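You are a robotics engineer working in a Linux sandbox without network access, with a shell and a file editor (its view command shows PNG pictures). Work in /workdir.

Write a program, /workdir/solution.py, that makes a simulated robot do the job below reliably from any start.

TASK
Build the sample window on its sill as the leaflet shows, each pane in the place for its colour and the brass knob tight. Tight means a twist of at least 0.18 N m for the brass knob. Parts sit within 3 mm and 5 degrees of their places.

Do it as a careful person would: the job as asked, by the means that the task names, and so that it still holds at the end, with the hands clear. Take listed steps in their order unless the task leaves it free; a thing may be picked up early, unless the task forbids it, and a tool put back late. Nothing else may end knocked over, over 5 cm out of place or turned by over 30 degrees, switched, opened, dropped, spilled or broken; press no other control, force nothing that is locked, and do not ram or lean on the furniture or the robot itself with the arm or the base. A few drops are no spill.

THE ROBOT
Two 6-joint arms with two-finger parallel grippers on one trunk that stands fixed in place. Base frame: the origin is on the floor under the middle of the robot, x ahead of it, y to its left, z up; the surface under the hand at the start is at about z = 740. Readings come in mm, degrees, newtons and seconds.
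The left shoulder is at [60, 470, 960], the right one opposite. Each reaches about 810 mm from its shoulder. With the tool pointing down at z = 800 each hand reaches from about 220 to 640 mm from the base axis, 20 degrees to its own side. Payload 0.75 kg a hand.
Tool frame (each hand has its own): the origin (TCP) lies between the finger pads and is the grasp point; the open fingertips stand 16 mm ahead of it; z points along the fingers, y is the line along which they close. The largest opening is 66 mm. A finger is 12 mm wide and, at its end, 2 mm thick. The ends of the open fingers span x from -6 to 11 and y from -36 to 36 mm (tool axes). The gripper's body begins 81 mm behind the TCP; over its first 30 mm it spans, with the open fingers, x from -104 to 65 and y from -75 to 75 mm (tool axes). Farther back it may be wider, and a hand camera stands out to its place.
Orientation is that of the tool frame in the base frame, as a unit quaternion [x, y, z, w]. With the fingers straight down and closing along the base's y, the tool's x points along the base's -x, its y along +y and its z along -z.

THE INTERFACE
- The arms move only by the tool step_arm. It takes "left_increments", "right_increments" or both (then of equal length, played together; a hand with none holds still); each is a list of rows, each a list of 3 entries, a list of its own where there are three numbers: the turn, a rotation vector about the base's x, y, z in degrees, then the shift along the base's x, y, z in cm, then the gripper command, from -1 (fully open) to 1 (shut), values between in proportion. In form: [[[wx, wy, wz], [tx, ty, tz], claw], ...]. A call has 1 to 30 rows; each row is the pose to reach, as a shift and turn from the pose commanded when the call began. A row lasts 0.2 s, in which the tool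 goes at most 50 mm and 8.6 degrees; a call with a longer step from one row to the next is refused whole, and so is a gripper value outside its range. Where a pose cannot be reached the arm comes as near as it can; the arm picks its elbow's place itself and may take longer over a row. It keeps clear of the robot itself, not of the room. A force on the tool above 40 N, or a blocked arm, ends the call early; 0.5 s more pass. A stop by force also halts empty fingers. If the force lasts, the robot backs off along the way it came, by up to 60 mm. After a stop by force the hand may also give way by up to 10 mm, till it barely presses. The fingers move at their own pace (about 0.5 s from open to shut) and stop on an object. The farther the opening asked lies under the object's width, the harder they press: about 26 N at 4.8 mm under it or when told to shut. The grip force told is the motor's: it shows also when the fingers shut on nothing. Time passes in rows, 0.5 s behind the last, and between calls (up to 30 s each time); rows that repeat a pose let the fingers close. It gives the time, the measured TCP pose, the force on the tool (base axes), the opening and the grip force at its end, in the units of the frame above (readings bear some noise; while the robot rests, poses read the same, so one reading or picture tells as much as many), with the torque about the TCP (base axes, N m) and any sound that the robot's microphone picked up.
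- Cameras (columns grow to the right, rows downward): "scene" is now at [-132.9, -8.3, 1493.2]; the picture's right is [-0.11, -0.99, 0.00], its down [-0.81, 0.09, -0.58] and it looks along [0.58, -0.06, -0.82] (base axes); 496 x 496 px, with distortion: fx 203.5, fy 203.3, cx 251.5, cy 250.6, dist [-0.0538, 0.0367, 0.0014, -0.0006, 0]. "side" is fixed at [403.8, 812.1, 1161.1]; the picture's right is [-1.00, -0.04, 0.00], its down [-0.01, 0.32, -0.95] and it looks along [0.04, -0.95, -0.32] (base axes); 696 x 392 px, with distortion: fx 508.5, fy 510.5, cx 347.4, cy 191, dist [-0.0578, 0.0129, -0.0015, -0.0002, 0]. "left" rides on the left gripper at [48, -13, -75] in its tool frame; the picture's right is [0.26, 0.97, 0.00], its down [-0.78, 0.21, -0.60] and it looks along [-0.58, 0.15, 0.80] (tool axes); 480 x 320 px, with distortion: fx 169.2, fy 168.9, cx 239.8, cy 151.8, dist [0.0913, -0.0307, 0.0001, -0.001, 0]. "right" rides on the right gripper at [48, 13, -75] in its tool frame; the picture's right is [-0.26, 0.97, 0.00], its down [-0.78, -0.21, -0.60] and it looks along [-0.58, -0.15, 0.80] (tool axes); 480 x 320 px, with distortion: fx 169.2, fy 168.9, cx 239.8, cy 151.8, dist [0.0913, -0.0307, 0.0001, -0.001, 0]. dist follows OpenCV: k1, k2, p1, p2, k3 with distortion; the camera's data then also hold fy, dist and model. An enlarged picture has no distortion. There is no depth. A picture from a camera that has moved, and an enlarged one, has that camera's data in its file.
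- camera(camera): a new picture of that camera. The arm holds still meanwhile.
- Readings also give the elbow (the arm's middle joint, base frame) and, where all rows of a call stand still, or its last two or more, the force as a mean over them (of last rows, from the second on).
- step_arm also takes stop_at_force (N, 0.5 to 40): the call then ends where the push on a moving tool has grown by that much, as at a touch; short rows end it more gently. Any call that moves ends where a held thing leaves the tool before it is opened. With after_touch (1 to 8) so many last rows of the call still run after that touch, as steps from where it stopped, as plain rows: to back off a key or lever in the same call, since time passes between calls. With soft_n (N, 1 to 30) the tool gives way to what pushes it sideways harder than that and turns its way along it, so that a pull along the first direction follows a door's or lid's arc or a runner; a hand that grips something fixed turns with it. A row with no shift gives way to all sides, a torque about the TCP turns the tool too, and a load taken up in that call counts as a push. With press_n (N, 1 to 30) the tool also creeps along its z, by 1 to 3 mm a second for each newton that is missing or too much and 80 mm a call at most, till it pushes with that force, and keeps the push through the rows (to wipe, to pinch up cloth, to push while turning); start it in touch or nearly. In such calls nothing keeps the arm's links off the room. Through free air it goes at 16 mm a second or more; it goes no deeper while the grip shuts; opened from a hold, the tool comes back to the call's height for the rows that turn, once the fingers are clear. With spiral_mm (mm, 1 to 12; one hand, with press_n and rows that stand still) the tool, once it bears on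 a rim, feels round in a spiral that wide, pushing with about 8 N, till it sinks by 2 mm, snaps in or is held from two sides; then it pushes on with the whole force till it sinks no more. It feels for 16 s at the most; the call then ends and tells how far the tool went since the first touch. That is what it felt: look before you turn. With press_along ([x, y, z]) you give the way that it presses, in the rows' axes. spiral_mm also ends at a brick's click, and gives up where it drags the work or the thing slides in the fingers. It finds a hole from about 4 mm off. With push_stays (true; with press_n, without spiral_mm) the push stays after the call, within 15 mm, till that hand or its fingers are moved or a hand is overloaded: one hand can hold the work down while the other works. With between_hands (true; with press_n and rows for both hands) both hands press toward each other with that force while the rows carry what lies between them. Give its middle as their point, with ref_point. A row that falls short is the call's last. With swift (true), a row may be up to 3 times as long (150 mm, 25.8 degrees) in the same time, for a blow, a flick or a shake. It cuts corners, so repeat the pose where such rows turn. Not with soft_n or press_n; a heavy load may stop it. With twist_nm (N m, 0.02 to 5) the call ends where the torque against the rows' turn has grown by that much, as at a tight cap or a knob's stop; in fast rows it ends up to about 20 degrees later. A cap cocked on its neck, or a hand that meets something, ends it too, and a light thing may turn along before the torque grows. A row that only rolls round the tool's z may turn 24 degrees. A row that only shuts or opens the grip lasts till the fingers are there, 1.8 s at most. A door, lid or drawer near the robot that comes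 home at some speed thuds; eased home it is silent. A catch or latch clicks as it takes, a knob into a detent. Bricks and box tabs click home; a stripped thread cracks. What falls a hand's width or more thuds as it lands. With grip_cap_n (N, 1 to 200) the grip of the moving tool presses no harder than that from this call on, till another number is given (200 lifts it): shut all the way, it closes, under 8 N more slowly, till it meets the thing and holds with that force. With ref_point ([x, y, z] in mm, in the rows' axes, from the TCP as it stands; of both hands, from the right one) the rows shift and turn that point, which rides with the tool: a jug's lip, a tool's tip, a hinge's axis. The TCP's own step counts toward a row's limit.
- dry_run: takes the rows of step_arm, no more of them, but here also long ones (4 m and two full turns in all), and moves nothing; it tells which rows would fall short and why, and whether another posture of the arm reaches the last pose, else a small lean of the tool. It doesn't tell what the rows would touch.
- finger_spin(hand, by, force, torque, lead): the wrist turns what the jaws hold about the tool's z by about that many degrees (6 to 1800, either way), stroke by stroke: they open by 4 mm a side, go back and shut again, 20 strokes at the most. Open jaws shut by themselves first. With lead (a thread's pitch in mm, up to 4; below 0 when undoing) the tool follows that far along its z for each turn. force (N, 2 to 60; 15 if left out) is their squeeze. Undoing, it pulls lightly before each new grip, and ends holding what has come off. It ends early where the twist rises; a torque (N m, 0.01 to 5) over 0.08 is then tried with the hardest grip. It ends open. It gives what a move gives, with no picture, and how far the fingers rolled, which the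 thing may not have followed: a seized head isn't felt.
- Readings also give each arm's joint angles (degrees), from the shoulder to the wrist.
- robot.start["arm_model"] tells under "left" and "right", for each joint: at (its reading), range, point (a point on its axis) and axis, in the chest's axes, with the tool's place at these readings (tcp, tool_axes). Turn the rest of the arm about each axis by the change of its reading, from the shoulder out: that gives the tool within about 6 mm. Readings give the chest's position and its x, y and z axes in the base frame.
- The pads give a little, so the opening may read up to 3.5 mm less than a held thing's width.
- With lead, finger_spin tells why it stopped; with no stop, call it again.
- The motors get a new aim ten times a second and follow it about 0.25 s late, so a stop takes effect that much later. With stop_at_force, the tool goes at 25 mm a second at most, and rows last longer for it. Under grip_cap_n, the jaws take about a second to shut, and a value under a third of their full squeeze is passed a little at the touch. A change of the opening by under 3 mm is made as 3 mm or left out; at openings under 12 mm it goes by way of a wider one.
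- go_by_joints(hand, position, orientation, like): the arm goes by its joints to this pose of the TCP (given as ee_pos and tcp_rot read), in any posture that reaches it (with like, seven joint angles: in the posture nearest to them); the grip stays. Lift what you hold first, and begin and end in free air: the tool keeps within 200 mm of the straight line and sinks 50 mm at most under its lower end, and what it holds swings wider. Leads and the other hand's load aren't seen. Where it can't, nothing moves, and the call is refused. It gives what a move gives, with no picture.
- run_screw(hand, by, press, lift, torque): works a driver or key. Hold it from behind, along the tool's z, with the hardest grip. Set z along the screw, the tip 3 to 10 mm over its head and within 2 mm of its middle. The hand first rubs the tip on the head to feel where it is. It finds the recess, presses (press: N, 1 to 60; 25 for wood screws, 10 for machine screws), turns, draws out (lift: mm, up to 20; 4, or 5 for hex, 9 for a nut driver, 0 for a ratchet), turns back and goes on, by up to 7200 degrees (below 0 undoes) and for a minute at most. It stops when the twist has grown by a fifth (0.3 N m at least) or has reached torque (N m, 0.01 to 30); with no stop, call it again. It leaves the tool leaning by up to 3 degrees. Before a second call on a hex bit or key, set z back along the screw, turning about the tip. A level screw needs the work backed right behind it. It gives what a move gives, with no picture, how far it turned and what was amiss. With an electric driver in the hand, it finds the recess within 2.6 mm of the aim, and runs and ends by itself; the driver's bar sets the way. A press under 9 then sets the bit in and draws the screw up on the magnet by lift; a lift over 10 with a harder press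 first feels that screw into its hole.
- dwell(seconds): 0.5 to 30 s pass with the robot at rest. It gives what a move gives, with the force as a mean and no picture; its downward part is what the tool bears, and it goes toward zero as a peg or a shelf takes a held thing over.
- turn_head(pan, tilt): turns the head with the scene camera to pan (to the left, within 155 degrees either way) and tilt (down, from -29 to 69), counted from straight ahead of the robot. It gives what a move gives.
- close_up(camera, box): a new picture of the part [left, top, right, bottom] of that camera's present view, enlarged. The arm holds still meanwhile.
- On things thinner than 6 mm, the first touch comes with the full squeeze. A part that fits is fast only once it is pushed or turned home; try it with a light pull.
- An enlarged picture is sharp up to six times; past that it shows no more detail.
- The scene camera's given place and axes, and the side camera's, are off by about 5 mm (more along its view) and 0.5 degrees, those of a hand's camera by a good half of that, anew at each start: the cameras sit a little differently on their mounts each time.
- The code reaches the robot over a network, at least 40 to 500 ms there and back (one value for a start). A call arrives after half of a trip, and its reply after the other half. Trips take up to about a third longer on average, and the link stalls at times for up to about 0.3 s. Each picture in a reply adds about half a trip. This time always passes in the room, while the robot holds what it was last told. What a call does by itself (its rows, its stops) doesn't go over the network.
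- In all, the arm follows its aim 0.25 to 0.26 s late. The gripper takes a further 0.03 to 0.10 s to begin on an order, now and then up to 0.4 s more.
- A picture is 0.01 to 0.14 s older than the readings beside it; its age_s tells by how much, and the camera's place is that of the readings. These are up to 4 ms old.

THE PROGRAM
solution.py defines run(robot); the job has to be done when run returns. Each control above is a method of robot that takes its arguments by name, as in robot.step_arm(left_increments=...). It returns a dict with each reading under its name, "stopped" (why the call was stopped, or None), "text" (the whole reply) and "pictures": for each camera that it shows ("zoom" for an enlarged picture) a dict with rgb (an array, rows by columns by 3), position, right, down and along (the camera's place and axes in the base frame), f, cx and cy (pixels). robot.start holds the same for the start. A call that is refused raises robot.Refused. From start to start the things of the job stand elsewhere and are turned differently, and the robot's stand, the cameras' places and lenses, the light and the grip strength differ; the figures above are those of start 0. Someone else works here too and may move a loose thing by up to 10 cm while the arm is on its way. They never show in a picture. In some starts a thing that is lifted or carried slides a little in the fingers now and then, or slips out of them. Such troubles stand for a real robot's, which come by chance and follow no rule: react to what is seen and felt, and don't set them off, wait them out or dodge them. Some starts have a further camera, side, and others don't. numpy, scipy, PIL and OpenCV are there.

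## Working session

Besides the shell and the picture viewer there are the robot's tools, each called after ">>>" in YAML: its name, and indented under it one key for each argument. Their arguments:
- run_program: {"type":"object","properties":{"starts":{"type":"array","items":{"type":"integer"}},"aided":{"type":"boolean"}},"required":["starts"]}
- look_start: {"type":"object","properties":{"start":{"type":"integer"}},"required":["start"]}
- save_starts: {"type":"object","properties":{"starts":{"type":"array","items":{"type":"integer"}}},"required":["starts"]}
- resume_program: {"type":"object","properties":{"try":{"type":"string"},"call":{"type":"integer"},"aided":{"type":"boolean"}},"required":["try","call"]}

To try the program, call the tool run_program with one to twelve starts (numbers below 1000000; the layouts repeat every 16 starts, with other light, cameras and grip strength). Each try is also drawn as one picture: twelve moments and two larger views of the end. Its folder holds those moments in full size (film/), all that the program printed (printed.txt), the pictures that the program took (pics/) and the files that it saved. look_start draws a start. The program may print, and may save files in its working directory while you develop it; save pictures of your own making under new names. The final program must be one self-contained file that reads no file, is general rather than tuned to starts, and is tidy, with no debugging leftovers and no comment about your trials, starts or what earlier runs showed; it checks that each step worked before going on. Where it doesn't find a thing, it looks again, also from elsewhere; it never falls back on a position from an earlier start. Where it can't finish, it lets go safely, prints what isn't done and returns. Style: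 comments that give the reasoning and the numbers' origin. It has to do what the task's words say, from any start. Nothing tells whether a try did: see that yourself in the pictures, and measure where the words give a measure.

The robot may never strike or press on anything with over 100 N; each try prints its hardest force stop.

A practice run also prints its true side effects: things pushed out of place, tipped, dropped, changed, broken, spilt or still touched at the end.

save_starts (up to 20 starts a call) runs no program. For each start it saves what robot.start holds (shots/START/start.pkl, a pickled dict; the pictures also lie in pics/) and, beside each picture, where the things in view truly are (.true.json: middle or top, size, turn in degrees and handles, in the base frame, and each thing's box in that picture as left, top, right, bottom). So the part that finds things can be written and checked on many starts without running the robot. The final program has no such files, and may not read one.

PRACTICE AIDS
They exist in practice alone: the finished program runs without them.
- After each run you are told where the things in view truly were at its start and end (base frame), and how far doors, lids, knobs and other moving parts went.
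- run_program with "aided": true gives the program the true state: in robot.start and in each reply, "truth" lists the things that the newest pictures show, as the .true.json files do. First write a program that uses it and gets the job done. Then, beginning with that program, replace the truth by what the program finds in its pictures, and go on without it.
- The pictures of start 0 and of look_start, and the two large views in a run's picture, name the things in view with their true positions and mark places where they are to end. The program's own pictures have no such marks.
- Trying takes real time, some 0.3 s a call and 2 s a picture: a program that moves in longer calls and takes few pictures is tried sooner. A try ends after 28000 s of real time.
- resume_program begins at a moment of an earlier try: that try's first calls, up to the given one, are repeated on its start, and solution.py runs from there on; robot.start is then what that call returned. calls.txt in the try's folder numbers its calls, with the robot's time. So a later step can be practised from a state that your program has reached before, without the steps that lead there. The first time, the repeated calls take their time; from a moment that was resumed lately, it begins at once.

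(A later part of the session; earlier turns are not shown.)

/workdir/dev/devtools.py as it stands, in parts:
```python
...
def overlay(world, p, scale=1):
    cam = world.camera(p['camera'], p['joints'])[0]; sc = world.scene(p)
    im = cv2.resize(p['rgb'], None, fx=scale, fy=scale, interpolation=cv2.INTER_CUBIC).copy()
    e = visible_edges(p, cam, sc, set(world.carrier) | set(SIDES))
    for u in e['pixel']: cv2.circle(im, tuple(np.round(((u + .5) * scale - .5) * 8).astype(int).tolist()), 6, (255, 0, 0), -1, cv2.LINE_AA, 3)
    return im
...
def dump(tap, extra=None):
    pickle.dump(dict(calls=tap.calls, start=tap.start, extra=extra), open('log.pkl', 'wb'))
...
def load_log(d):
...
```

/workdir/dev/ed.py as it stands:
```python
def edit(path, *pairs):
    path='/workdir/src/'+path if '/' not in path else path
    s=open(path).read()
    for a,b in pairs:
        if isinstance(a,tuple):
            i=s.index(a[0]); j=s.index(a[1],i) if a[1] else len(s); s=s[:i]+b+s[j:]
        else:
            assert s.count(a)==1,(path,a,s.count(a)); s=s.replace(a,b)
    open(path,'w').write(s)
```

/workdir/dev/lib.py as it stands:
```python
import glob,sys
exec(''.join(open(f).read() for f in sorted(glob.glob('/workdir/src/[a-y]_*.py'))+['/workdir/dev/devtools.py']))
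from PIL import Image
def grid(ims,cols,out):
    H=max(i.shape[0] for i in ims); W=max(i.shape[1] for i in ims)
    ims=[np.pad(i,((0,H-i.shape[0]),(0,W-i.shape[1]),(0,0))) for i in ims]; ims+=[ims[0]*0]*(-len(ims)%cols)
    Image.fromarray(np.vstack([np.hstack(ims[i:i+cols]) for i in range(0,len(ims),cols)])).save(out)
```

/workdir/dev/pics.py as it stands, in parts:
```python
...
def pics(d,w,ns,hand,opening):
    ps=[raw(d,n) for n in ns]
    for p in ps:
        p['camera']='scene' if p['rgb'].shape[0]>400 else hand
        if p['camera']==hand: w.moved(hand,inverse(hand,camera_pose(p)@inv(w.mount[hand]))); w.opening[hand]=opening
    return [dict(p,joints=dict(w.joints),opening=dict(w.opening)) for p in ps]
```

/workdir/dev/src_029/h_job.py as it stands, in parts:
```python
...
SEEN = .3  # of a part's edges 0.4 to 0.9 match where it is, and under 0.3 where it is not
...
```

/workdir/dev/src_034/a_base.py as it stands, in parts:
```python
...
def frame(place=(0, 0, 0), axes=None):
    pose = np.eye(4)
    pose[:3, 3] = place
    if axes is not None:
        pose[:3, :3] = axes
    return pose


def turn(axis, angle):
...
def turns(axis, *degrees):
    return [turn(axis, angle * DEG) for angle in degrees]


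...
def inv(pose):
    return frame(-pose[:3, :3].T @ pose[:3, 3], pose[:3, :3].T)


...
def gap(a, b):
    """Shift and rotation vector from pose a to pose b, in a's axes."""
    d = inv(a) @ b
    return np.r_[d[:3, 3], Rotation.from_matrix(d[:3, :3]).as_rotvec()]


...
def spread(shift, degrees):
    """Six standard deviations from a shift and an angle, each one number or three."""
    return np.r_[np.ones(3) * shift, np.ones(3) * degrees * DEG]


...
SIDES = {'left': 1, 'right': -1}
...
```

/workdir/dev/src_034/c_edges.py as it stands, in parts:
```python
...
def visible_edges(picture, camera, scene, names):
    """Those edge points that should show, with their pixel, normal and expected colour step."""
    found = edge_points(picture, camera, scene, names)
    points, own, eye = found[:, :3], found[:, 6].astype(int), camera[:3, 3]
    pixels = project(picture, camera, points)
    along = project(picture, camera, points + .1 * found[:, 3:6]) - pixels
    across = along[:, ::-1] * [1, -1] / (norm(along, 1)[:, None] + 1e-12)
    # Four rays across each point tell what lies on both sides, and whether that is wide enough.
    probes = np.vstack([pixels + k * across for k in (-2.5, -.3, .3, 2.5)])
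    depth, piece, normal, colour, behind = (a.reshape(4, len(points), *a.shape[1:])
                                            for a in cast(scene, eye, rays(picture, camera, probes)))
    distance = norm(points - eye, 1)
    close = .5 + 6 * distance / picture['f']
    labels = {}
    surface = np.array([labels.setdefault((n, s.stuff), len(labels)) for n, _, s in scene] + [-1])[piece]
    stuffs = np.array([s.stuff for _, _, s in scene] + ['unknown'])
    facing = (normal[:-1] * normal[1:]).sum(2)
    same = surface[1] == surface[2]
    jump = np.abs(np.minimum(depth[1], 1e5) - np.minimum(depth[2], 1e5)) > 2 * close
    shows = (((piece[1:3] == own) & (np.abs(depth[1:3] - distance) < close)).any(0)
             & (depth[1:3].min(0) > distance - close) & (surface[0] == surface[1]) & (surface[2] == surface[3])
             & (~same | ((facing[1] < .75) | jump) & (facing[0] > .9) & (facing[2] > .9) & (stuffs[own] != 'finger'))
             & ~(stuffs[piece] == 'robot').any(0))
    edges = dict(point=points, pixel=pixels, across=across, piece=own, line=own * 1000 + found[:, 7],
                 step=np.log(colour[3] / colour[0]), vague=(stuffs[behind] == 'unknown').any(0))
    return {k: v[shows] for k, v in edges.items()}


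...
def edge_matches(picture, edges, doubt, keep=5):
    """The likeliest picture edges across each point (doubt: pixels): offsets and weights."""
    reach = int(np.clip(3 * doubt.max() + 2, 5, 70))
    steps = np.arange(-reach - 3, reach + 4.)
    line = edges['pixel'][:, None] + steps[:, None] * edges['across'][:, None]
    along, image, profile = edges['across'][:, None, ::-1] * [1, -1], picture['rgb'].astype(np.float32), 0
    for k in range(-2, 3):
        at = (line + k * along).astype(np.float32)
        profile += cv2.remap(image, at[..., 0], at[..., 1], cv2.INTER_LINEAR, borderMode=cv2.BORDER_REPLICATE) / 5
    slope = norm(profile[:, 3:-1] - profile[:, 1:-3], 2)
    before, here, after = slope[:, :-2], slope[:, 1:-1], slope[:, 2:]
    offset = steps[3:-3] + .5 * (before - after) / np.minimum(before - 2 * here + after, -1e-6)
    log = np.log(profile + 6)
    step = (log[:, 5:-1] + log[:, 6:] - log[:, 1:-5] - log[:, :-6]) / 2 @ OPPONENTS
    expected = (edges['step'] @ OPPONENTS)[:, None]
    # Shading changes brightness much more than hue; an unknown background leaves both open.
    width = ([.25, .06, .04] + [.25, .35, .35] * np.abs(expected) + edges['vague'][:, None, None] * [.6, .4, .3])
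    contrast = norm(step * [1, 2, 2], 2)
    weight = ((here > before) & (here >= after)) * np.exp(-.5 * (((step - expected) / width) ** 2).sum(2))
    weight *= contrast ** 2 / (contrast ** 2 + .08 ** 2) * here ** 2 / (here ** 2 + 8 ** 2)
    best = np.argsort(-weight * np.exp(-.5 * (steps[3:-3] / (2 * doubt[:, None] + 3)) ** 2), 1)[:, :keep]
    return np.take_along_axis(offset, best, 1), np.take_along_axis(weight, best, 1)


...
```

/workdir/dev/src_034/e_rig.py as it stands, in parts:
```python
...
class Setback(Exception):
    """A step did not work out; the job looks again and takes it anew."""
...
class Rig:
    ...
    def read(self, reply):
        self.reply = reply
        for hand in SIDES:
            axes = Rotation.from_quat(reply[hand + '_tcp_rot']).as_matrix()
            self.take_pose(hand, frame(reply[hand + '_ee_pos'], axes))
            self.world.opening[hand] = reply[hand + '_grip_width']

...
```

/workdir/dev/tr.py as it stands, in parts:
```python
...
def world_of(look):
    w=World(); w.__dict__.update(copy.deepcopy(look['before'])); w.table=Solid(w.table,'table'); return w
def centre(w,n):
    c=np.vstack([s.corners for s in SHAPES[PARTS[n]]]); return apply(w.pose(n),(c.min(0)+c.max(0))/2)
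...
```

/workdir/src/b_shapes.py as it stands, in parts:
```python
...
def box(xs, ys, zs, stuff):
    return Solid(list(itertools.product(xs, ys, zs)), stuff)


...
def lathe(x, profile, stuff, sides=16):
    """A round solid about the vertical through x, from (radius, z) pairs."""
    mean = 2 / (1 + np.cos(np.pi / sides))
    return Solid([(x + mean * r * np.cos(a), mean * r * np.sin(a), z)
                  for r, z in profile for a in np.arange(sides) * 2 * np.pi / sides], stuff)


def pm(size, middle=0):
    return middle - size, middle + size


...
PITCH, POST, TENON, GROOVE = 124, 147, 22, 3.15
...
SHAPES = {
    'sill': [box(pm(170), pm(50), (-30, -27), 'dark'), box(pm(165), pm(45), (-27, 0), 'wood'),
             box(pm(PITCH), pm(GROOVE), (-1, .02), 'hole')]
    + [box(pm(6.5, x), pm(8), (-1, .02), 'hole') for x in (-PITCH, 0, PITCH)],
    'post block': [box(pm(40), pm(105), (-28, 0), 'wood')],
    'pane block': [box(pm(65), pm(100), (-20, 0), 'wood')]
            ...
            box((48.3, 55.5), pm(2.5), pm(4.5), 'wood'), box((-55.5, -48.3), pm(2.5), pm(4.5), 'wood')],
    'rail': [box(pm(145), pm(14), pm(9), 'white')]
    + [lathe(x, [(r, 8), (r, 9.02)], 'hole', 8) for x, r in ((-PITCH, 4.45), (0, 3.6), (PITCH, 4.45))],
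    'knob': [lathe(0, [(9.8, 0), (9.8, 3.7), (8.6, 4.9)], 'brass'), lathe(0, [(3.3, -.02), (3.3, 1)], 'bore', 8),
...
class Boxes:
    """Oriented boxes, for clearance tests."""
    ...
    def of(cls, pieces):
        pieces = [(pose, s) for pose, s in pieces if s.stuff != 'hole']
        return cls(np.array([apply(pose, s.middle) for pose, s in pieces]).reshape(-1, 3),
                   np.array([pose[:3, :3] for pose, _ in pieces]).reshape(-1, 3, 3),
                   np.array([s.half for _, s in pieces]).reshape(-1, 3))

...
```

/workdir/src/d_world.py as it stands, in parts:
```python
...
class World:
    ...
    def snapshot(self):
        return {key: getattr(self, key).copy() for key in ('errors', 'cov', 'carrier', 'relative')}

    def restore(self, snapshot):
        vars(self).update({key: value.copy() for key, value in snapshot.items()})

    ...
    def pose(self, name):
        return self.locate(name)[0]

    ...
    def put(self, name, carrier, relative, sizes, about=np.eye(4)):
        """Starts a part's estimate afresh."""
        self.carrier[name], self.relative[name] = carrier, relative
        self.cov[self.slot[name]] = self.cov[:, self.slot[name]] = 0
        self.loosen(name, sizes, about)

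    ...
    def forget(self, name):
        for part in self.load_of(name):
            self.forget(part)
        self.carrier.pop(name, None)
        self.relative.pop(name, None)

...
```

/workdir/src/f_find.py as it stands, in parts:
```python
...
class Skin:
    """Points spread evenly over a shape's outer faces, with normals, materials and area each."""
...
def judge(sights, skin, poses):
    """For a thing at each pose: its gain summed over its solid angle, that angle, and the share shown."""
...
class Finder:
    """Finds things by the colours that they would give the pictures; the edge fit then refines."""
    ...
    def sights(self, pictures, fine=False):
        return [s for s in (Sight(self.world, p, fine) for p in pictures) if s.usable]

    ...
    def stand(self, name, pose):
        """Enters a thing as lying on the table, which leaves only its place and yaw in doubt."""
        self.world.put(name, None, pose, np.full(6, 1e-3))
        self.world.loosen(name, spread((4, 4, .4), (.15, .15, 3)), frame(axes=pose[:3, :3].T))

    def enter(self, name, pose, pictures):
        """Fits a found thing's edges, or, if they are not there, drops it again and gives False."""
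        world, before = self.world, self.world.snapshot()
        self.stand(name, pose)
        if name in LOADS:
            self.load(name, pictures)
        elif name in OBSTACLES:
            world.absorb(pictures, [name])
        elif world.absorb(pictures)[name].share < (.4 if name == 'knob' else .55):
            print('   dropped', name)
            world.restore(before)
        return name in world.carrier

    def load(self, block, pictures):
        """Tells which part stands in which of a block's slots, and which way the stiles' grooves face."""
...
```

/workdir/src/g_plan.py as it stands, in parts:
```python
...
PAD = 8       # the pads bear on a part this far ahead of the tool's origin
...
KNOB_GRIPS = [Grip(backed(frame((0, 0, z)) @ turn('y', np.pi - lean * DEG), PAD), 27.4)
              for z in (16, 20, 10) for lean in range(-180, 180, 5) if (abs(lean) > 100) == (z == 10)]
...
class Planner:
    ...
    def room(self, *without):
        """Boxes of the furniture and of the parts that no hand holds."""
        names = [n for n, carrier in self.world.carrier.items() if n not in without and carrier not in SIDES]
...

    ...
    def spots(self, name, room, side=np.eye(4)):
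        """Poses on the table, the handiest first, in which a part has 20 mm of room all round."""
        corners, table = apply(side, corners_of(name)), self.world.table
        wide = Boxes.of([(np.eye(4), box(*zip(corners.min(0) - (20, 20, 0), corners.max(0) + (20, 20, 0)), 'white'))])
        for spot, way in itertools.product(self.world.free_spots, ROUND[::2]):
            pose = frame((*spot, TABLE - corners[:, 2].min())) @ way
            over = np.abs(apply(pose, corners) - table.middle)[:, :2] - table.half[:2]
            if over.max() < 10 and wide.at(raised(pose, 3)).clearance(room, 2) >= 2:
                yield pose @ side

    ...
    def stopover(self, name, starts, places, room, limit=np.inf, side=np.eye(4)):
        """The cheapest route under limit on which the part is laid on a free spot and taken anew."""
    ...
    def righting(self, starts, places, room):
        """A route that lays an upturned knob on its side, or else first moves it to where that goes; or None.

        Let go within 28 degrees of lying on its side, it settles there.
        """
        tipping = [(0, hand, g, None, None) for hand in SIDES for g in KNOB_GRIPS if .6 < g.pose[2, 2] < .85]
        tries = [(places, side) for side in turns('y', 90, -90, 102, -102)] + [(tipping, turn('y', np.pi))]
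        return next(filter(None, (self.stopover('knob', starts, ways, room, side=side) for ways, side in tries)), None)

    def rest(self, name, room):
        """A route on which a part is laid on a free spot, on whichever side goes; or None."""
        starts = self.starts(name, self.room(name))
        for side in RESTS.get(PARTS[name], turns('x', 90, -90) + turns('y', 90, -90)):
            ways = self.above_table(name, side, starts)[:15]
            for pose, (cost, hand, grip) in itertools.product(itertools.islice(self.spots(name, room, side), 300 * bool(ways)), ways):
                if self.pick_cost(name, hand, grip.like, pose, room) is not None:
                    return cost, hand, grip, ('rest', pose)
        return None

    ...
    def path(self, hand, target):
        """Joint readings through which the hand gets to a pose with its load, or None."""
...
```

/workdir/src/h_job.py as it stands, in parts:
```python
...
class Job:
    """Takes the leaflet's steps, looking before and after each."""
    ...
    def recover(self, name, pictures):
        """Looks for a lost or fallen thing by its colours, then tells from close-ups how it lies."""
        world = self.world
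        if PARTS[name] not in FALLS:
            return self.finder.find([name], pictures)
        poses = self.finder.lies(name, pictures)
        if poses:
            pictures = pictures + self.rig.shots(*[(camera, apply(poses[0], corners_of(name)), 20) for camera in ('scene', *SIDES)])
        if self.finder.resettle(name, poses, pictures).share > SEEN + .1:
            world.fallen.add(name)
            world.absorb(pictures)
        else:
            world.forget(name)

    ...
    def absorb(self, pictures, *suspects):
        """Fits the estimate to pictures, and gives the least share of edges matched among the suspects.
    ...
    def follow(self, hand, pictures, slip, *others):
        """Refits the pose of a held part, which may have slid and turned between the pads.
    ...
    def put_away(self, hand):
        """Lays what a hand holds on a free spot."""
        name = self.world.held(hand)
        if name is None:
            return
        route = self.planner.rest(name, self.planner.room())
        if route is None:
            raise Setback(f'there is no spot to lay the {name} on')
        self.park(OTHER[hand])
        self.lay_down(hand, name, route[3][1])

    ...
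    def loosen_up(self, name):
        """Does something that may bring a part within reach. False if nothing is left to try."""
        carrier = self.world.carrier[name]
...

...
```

View /tmp/a.png

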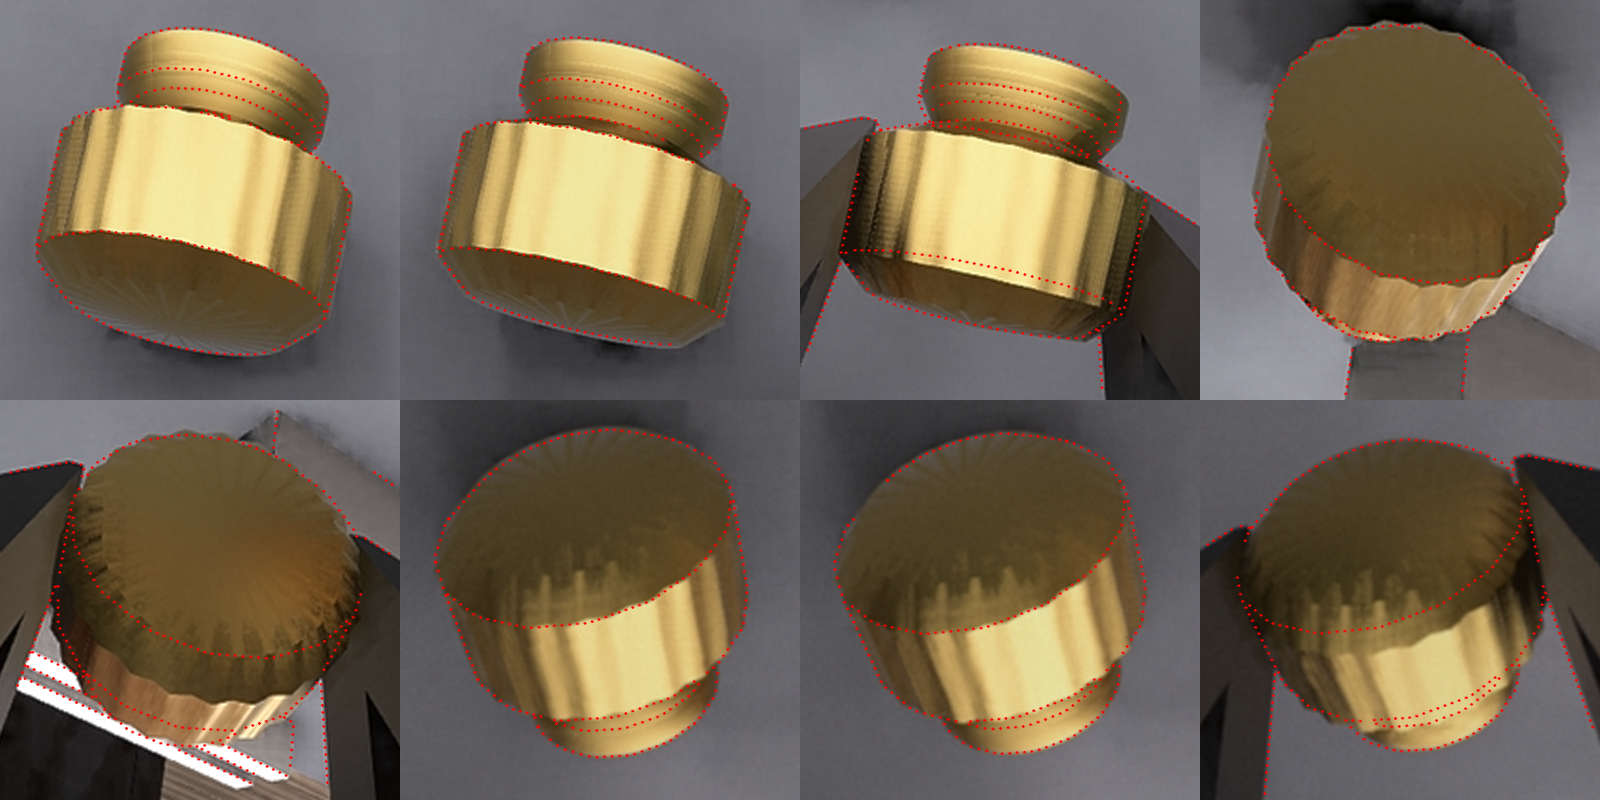

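View /tmp/b.png

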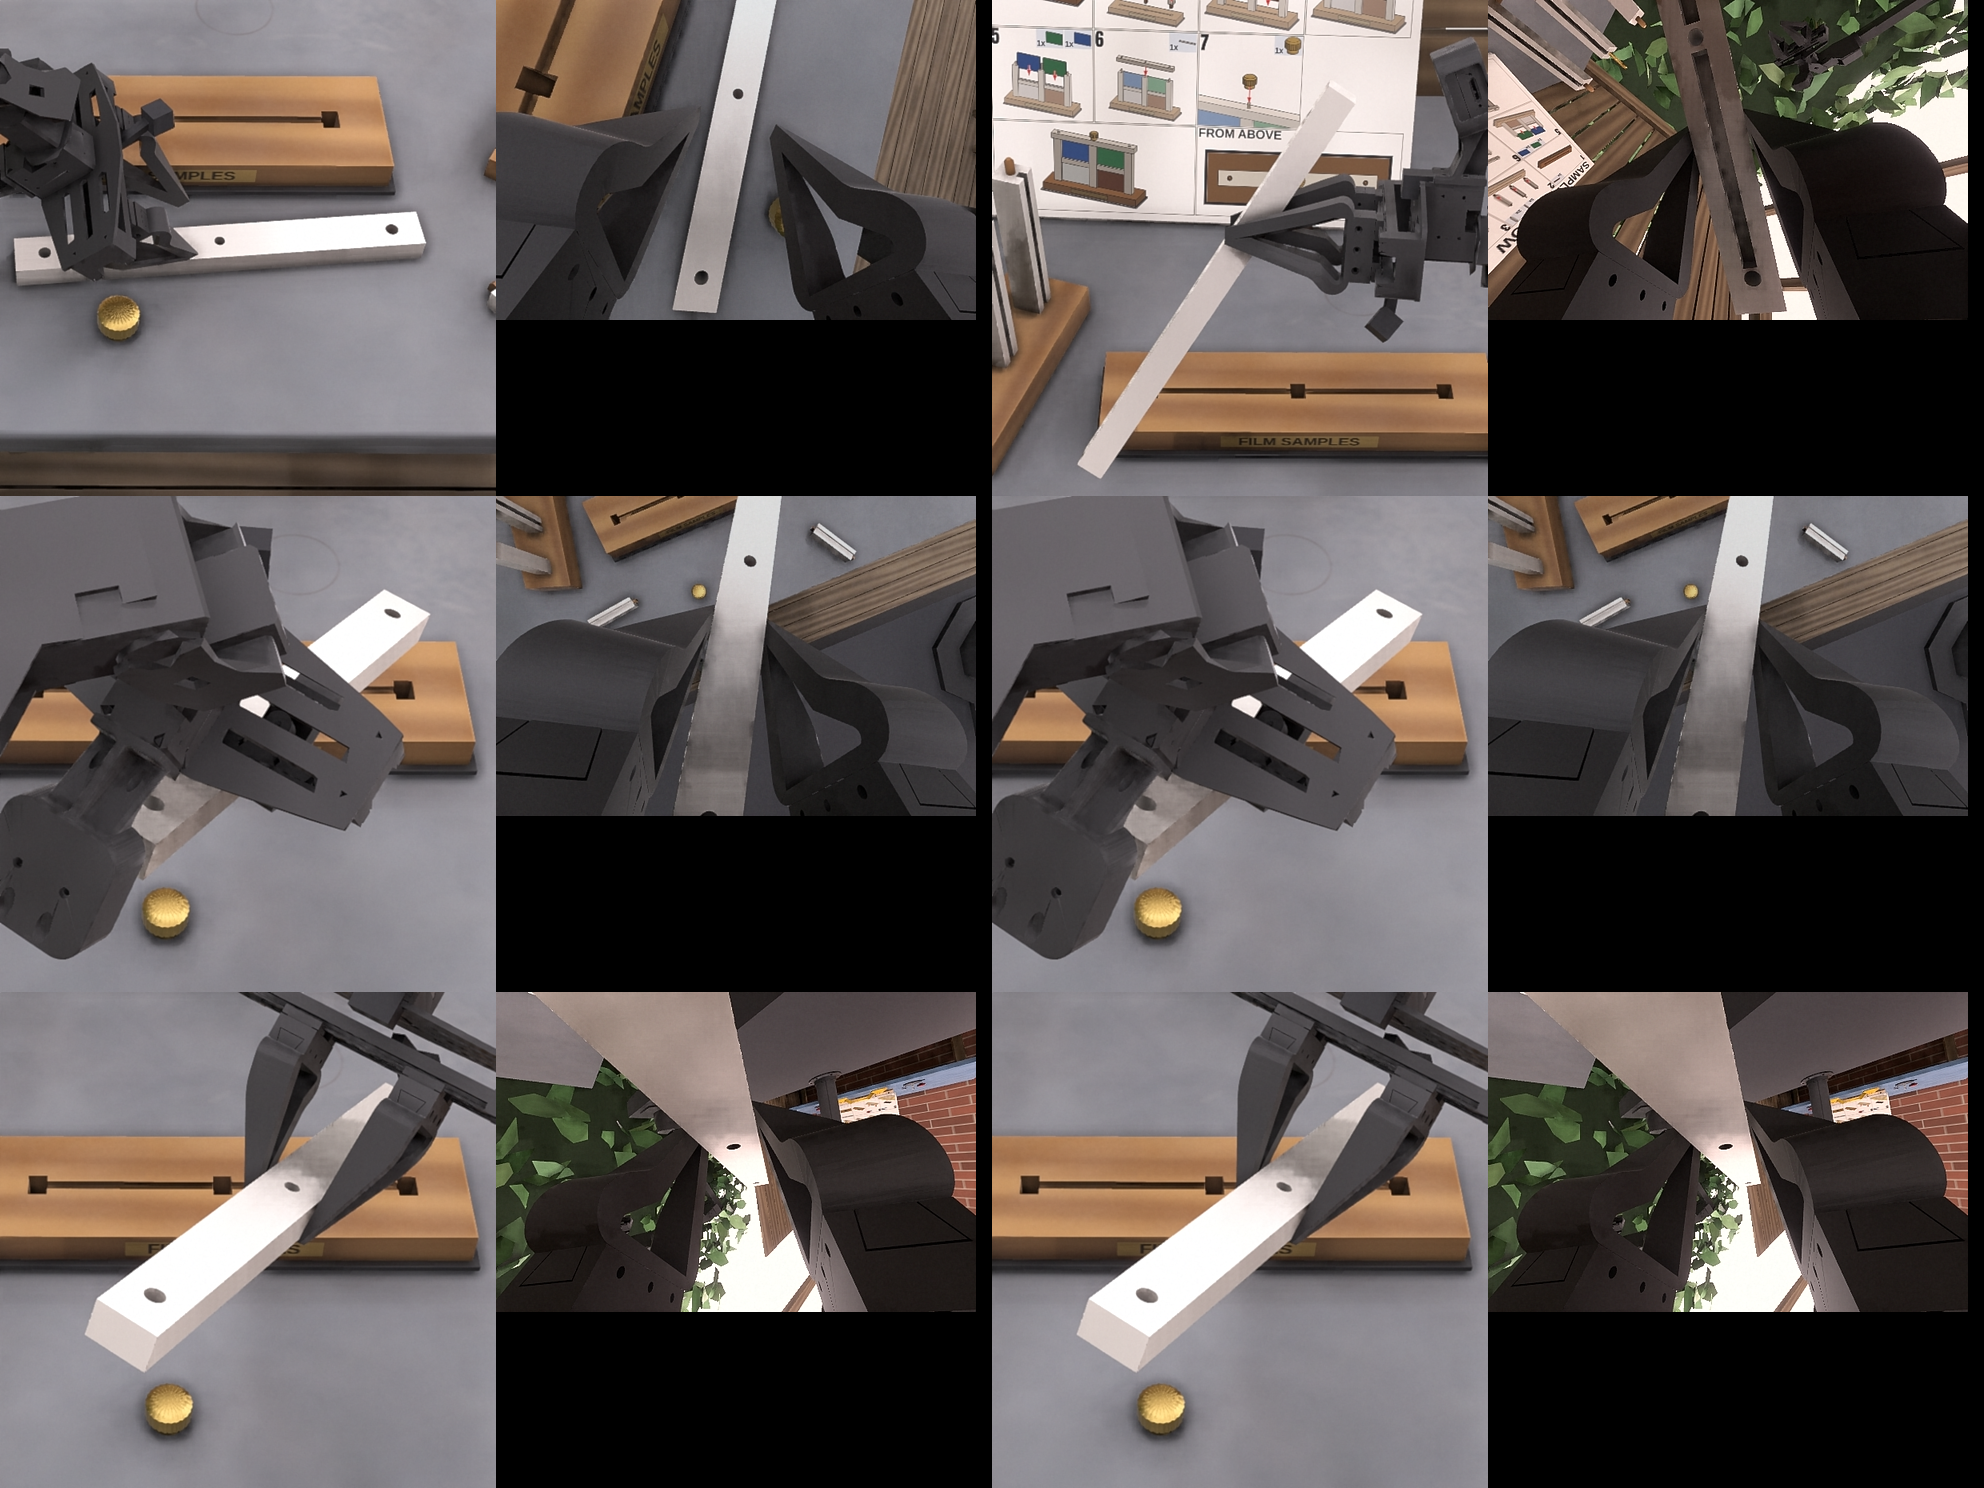

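```bash
cd /workdir; ls runs/*/looks.pkl | wc -l; ls runs/*/looks.pkl | tr '\n' ' '; df -h . | tail -1; cat > dev/knobbench.py <<'P'
exec(open('/workdir/dev/tr.py').read())
import io,contextlib as cl
if not os.path.exists('/tmp/knobcases.pkl'):
    cases=[]
    for d in sorted(glob.glob('/workdir/runs/03*')):
        if not os.path.exists(d+'/looks.pkl'): continue
        try: L=load_log(d)
        except Exception as e: print(d,e); continue
        last=None
        for i,k in enumerate(L['looks']):
            c=k['before']['carrier'].get('knob','lost')
            if c in SIDES and last is None: cases.append((d[-11:],i,k))
            last=c
    pickle.dump(cases,open('/tmp/knobcases.pkl','wb'))
cases=pickle.load(open('/tmp/knobcases.pkl','rb')); rows=[]
for d,i,k in cases:
    w=world_of(k); w.fallen=set(); hand=w.carrier['knob']; held=w.relative['knob']; job=Job.__new__(Job); job.world=w; job.finder=Finder(w)
    with cl.redirect_stdout(io.StringIO()):
        try: share=job.follow(hand,k['pictures'],1)
        except Setback: share=-1
    P=frame((0,0,PAD)); g=gap(P,w.relative['knob']@inv(held)@P)/spread(1,1); rows.append([*g,share])
    if len(sys.argv)>1: print(d,i,g,'%.2f'%share)
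rows=np.array(rows); print(len(rows),'median abs',np.median(np.abs(rows),0),'\nrms',np.sqrt((rows**2).mean(0)),'mean',rows.mean(0))
P
python3 dev/knobbench.py v
```

```text
22
runs/030_start60/looks.pkl runs/030_start61/looks.pkl runs/030_start62/looks.pkl runs/030_start63/looks.pkl runs/031_start64/looks.pkl runs/031_start65/looks.pkl runs/031_start72/looks.pkl runs/031_start76/looks.pkl runs/032_start62/looks.pkl runs/033_start62/looks.pkl runs/034_start66/looks.pkl runs/034_start67/looks.pkl runs/034_start68/looks.pkl runs/034_start69/looks.pkl runs/035_start66/looks.pkl runs/035_start67/looks.pkl runs/035_start68/looks.pkl runs/035_start69/looks.pkl runs/036_start66/looks.pkl runs/036_start67/looks.pkl runs/036_start68/looks.pkl runs/036_start69/looks.pkl /dev/vda        252G   18G   65G  22% /
030_start61 313 [-0.17  0.01 -0.6  -1.53 -0.08  0.51] 0.53
030_start62 322 [-0.81 -0.23 -0.63  0.45 -1.2  -0.39] 0.53
030_start63 348 [ 0.01 -0.14 -0.35  1.45 -0.56 -0.73] 0.48
031_start64 333 [-0.16  0.1   0.16  0.34  7.05 -0.34] 0.43
031_start65 316 [-0.43 -0.09 -0.59  0.48 -0.38 -0.03] 0.56
031_start72 33 [ 0.19 -0.17 -0.65 -0.99  1.31  0.49] 0.46
031_start72 378 [ 0.35  0.02 -1.1   0.64  1.89 -0.51] 0.41
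031_start76 419 [ 0.03  0.31 -0.32  0.63  1.13 -0.38] 0.50
034_start68 27 [ 0.55  0.08 -0.95  0.07 -0.24 -0.32] 0.49
035_start66 27 [-0.49  0.06 -0.89 -0.84 -0.43 -0.16] 0.58
035_start66 54 [-1.1   0.37 -0.64  1.84  3.41 -1.13] 0.52
035_start68 27 [ 2.33  0.1  -0.72 -0.05  0.21 -0.15] 0.50
036_start66 27 [-1.14 -0.01 -1.   -0.    7.61 -0.08] 0.45
036_start66 54 [-1.05  0.02  1.9  -0.66  7.62  0.19] 0.36
036_start66 81 [-0.6   0.05  0.37 -1.92  0.43 -1.12] 0.35
036_start66 122 [-0.43  0.14  0.01  0.23 -3.6  -0.08] 0.47
036_start66 149 [  0.53   0.6    0.74  -0.38 -12.56   0.46] 0.41
036_start68 27 [ 0.16  0.22 -0.82 -0.01  2.55 -0.06] 0.47
036_start68 54 [ 0.49  0.23 -0.28  0.01 -0.4   0.01] 0.52
036_start68 81 [-0.07  0.16  0.45 -1.33 -1.15  0.95] 0.52
036_start68 105 [-0.05  0.15 -0.03 -0.14 -0.48  0.18] 0.46
036_start68 129 [ 0.24  0.12 -0.17  0.13 -0.18 -0.13] 0.48
036_start68 153 [ 0.18  0.14 -0.14 -0.28 -0.13  0.06] 0.50
036_start68 177 [ 0.26  0.1   0.13 -0.35 -0.03  0.34] 0.49
036_start68 215 [ 0.07  0.1   0.17 -0.16 -0.09 -0.07] 0.40
036_start68 239 [ 0.88 -0.3  -0.29 -1.47 -0.15  0.35] 0.39
036_start68 280 [ 0.8  -0.3  -0.34 -0.01  0.33 -0.04] 0.51
036_start68 307 [ 0.83 -0.55  0.13 -1.18 -1.7  -2.39] 0.58
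28 median abs [0.43 0.14 0.41 0.41 0.52 0.33 0.49] 
rms [0.71 0.23 0.66 0.86 3.63 0.64 0.48] mean [ 0.05  0.05 -0.23 -0.18  0.36 -0.16  0.48]
```

```bash
cd /workdir; cp src/c_edges.py /tmp/c_edges.bak; for v in ".5, 0, 0" "1, .1, .03" "2, .2, .06"; do cp /tmp/c_edges.bak src/c_edges.py; V="$v" python3 - <<'P'
import os
exec(open('dev/ed.py').read())
edit('c_edges.py',("step=np.log(colour[3] / colour[0]), vague=(stuffs[behind] == 'unknown').any(0))","""step=np.log(colour[3] / colour[0]),
                 vague=np.outer((stuffs[behind] == 'unknown').any(0), (.6, .4, .3))
                 + np.outer((stuffs[piece] == 'brass').any(0), (%s)))""" % os.environ['V']),
("""    # Shading changes brightness much more than hue; an unknown background leaves both open.
    width = ([.25, .06, .04] + [.25, .35, .35] * np.abs(expected) + edges['vague'][:, None, None] * [.6, .4, .3])""",
"""    # Shading changes brightness much more than hue, glints on brass yet more; an unknown background leaves both open.
    width = [.25, .06, .04] + [.25, .35, .35] * np.abs(expected) + edges['vague'][:, None]"""))
P
echo $v; python3 dev/knobbench.py; done
```

```text
.5, 0, 0
28 median abs [0.31 0.13 0.43 0.38 0.53 0.22 0.63] 
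rms [0.64 0.18 0.62 0.67 1.35 0.4  0.64] mean [ 0.14  0.09 -0.43 -0.12 -0.15 -0.09  0.64]
1, .1, .03
28 median abs [0.33 0.12 0.57 0.33 0.47 0.35 0.8 ] 
rms [0.61 0.15 0.65 0.49 1.39 0.44 0.81] mean [ 0.18  0.07 -0.51 -0.12 -0.2  -0.03  0.81]
2, .2, .06
28 median abs [0.33 0.12 0.64 0.37 0.46 0.38 0.87] 
rms [0.61 0.15 0.67 0.51 1.39 0.47 0.87] mean [ 0.2   0.08 -0.53 -0.16 -0.26 -0.03  0.87]
```

```bash
cd /workdir; sed -i "s/(2, .2, .06))/(.8, .06, .02))/" src/c_edges.py; python3 dev/knobbench.py; cat > /tmp/d.py <<'P'
exec(open('/workdir/dev/tr.py').read())
rng=np.random.default_rng(0)
for d in ['030_start61','030_start62','031_start64','031_start72','031_start76','036_start66','036_start68','036_start69']:
    L=load_log('/workdir/runs/'+d); ks=[(i,k) for i,k in enumerate(L['looks']) if 'knob' in k['before']['carrier'] and k['before']['carrier']['knob'] is None and k['out'].get('knob',(0,))[0]>15]
    far=ks[0][1]; near=max(ks,key=lambda a:a[1]['out']['knob'][0])[1]
    for k in far,near:
        w=world_of(k); w.fallen=set(); f=Finder(w); p=w.pose('knob'); s=w.snapshot(); res=[]
        for j in range(7):
            w.restore(s); a=rng.uniform(0,6.28); f.stand('knob',frame((np.cos(a)*35*(j>0),np.sin(a)*35*(j>0),0))@p); res.append(w.absorb(k['pictures'])['knob'].share)
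        print(d,'old %.2f'%k['out']['knob'][1],np.array(res))
P
python3 /tmp/d.py
```

```text
28 median abs [0.34 0.13 0.51 0.33 0.39 0.29 0.77] 
rms [0.61 0.16 0.63 0.58 1.41 0.42 0.77] mean [ 0.16  0.08 -0.48 -0.08 -0.17 -0.02  0.77]
030_start61 old 0.66 [0.83 0.06 0.11 0.11 0.1  0.08 0.24]
030_start61 old 0.52 [0.79 0.11 0.14 0.15 0.16 0.18 0.15]
030_start62 old 0.71 [0.84 0.08 0.1  0.   0.15 0.   0.17]
030_start62 old 0.75 [0.83 0.21 0.26 0.36 0.46 0.11 0.21]
031_start64 old 0.71 [0.82 0.08 0.1  0.07 0.11 0.14 0.21]
031_start64 old 0.67 [0.82 0.05 0.17 0.11 0.12 0.17 0.07]
031_start72 old 0.53 [0.88 0.16 0.25 0.15 0.17 0.12 0.09]
031_start72 old 0.60 [0.8  0.14 0.25 0.11 0.12 0.38 0.17]
031_start76 old 0.65 [0.83 0.09 0.15 0.13 0.1  0.17 0.13]
031_start76 old 0.65 [0.76 0.22 0.13 0.08 0.21 0.13 0.15]
036_start66 old 0.67 [0.85 0.11 0.06 0.12 0.06 0.06 0.07]
036_start66 old 0.61 [0.78 0.12 0.11 0.14 0.15 0.12 0.1 ]
036_start68 old 0.69 [0.84 0.13 0.14 0.24 0.19 0.13 0.22]
036_start68 old 0.44 [0.72 0.07 0.1  0.07 0.05 0.11 0.06]
036_start69 old 0.59 [0.76 0.16 0.16 0.16 0.17 0.22 0.09]
036_start69 old 0.66 [0.83 0.1  0.16 0.16 0.19 0.05 0.12]
```

```bash
cd /workdir; python3 - <<'P'
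exec(open('dev/ed.py').read())
edit('b_shapes.py',("""    'rail': [box(pm(145), pm(14), pm(9), 'white')]
    + [lathe(x, [(r, 8), (r, 9.02)], 'hole', 8)""","""    'rail': [box(pm(145), pm(14), pm(9), 'white')] + [box(pm(56, x), pm(GROOVE), (-9.02, -8), 'hole') for x in pm(62)]
    + [lathe(x, [(r, -9.02), (r, 9.02)], 'hole', 8)"""))
edit('f_find.py',(".share < (.4 if name == 'knob' else .55):",".share < .55:"))
edit('h_job.py',(".share > SEEN + .1:",".share > .45:"))
edit('g_plan.py',(("        tipping = [(0, hand, g, None, None)","    def rest(self, name"),'''        tipping = [(0, hand, g) for hand in SIDES for g in KNOB_GRIPS if .6 < g.pose[2, 2] < .85]
        for ways, side in itertools.product((starts, tipping), turns('y', 90, -90, 102, -102)):
            route = self.stopover('knob', ways, places, room, side=side)
            if route and ways is tipping:
                route = self.stopover('knob', starts, [(0, *route[1:3], None, None)], room, side=turn('y', np.pi))
            if route:
                return route
        return None

'''),
("""        wide = Boxes.of([(np.eye(4), box(*zip(corners.min(0) - (20, 20, 0), corners.max(0) + (20, 20, 0)), 'white'))])
""","""        margin = np.array([1, 1, 0]) * (20 - 3 * self.dare)
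        wide = Boxes.of([(np.eye(4), box(*zip(corners.min(0) - margin, corners.max(0) + margin), 'white'))])
"""))
edit('h_job.py',("""        route = self.planner.rest(name, self.planner.room())
        if route is None:
            raise Setback(f'there is no spot to lay the {name} on')
""","""        while not (route := self.planner.rest(name, self.planner.room())):
            if not self.loosen_up(name):
                raise Setback(f'there is no spot to lay the {name} on')
"""))
P
cat > /tmp/d.py <<'P'
exec(open('/workdir/dev/tr.py').read())
L=load_log('/workdir/runs/036_start69'); out=[]
k=L['looks'][106]; w=world_of(k); print(w.absorb(k['pictures'])['rail']); out=[overlay(w,p,2) for p in k['pictures'][1:]]
grid(out,2,'/tmp/a.png')
for i in range(30,60):
    k=L['looks'][i]
    if 'rail' in k['before']['carrier'] and len(k['pictures'])>5: print(i,len(k['pictures']),centre(world_of(k),'rail'),k['out']['rail'])
P
python3 /tmp/d.py; sed -n '/^DROP rail/,/^FOUND/p' runs/036_start69/printed.txt | grep -v "^  look"
```

```text
Match(count=np.int64(277), share=np.float64(0.7592153835676613), score=np.float64(-0.07366394952027529))
45 8 [ 421.6  -112.22  749.  ] (np.int64(1080), np.float64(0.7547988602784033), np.float64(-1.1936358509124367))
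46 8 [ 421.59 -112.22  754.  ] (np.int64(827), np.float64(0.35030980626114927), np.float64(0.07985628798880914))
47 8 [ 421.6  -112.22  749.02] (np.int64(976), np.float64(0.836086048753041), np.float64(2.3120738028490964))
48 8 [ 421.61 -112.22  754.  ] (np.int64(884), np.float64(0.3275584550744232), np.float64(-1.459585383295566))
49 8 [ 421.47 -112.85  749.37] (np.int64(1031), np.float64(0.7472199426173), np.float64(-1.251825013975981))
50 8 [ 421.45 -112.85  754.31] (np.int64(858), np.float64(0.3696683012002461), np.float64(0.22074214510278184))
51 8 [ 421.47 -112.85  749.37] (np.int64(947), np.float64(0.831298518198908), np.float64(2.1473659118597914))
52 8 [ 421.48 -112.84  754.31] (np.int64(883), np.float64(0.3302764523043881), np.float64(-1.5373745754001231))
53 8 [ 421.87 -114.96  749.12] (np.int64(976), np.float64(0.8345628729707674), np.float64(2.275140432213522))
DROP rail [419.7  -93.55 792.46] [-0.    0.01  1.  ]
   search sill 6.2 0.34
   search pane block 3.3 0.32
   search post block 2.8 0.28
   search second bar 5.5 0.32
   search first bar 5.5 0.31
   search knob 5.4 0.3
   reconsider rail 
   search rail 5.6 0.29
   search rail 5.5 0.29
   reconsider rail -1.2(1080 0.75) 0.1(827 0.35) 2.3(976 0.84) -1.5(884 0.33) -1.3(1031 0.75) 0.2(858 0.37) 2.1(947 0.83) -1.5(883 0.33)
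FOUND rail (array([ 421.92, -115.21,  749.13]), array([-0.  ,  0.01, -1.  ]), 'heading -10') [([421.0, -94.0, 749.0], -85.0, 0)]
```

View /tmp/a.png

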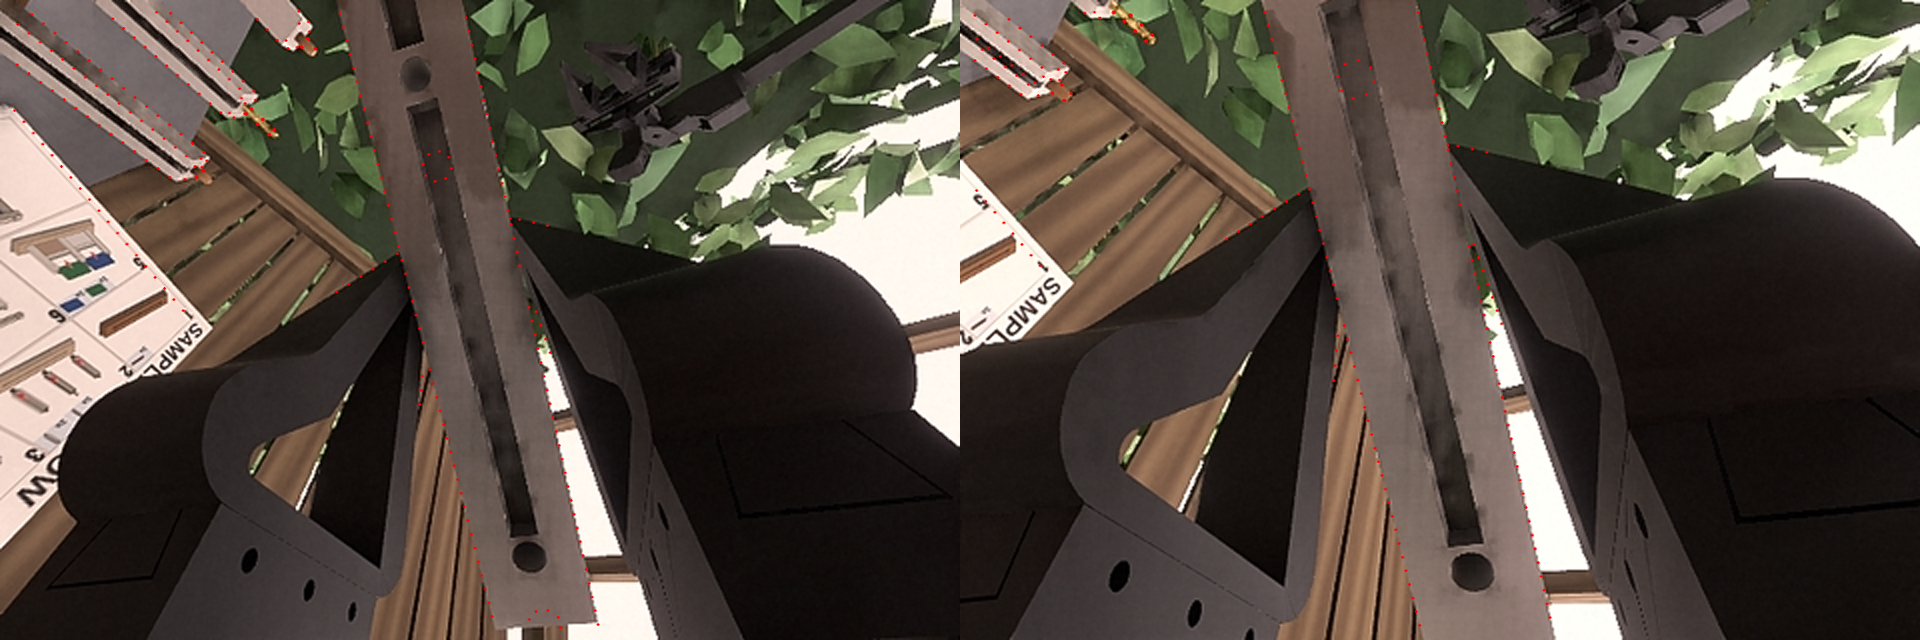

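```bash
cd /workdir; cat > /tmp/d.py <<'P'
exec(open('/workdir/dev/tr.py').read())
L=load_log('/workdir/runs/036_start69'); k=L['looks'][45]; w=world_of(k); p=w.pose('rail'); w.forget('rail'); f=Finder(w); pics=k['pictures'][:5]
S=f.sights(pics); sk=Skin(SHAPES['rail'],700)
poses=np.array([p@frame((d,0,0)) for d in range(-30,31,5)]); print(poses[:,1,3])
print(judge(S,sk,poses)[0]*1e3)
for s in S: print(s.picture['camera'],judge([s],sk,poses)[0]*1e3)
w.put('rail',None,p,spread(1,1)); grid([overlay(w,q) for q in pics[1:]],4,'/tmp/a.png')
P
python3 /tmp/d.py
```

```text
[-142.09 -137.11 -132.13 -127.15 -122.18 -117.2  -112.22 -107.24 -102.26  -97.28  -92.3   -87.32  -82.34]
[234.82 249.6  250.92 259.28 278.57 279.1  305.85 295.32 288.04 290.58 285.9  264.1  257.49]
scene [0. 0. 0. 0. 0. 0. 0. 0. 0. 0. 0. 0. 0.]
scene [35.09 34.13 34.56 35.31 37.78 38.46 40.76 42.15 44.03 44.67 44.1  42.6  42.65]
scene [ 7.28  8.57  9.38 10.26 10.91 11.08 11.18 11.6  12.29 12.53 12.59 12.63 12.39]
left [32.   31.51 33.82 34.64 35.81 36.81 38.19 38.78 37.36 38.77 39.06 37.95 36.64]
right [533.03 585.53 584.25 599.02 622.73 625.58 685.45 658.26 627.74 620.54 623.   588.86 586.16]
```

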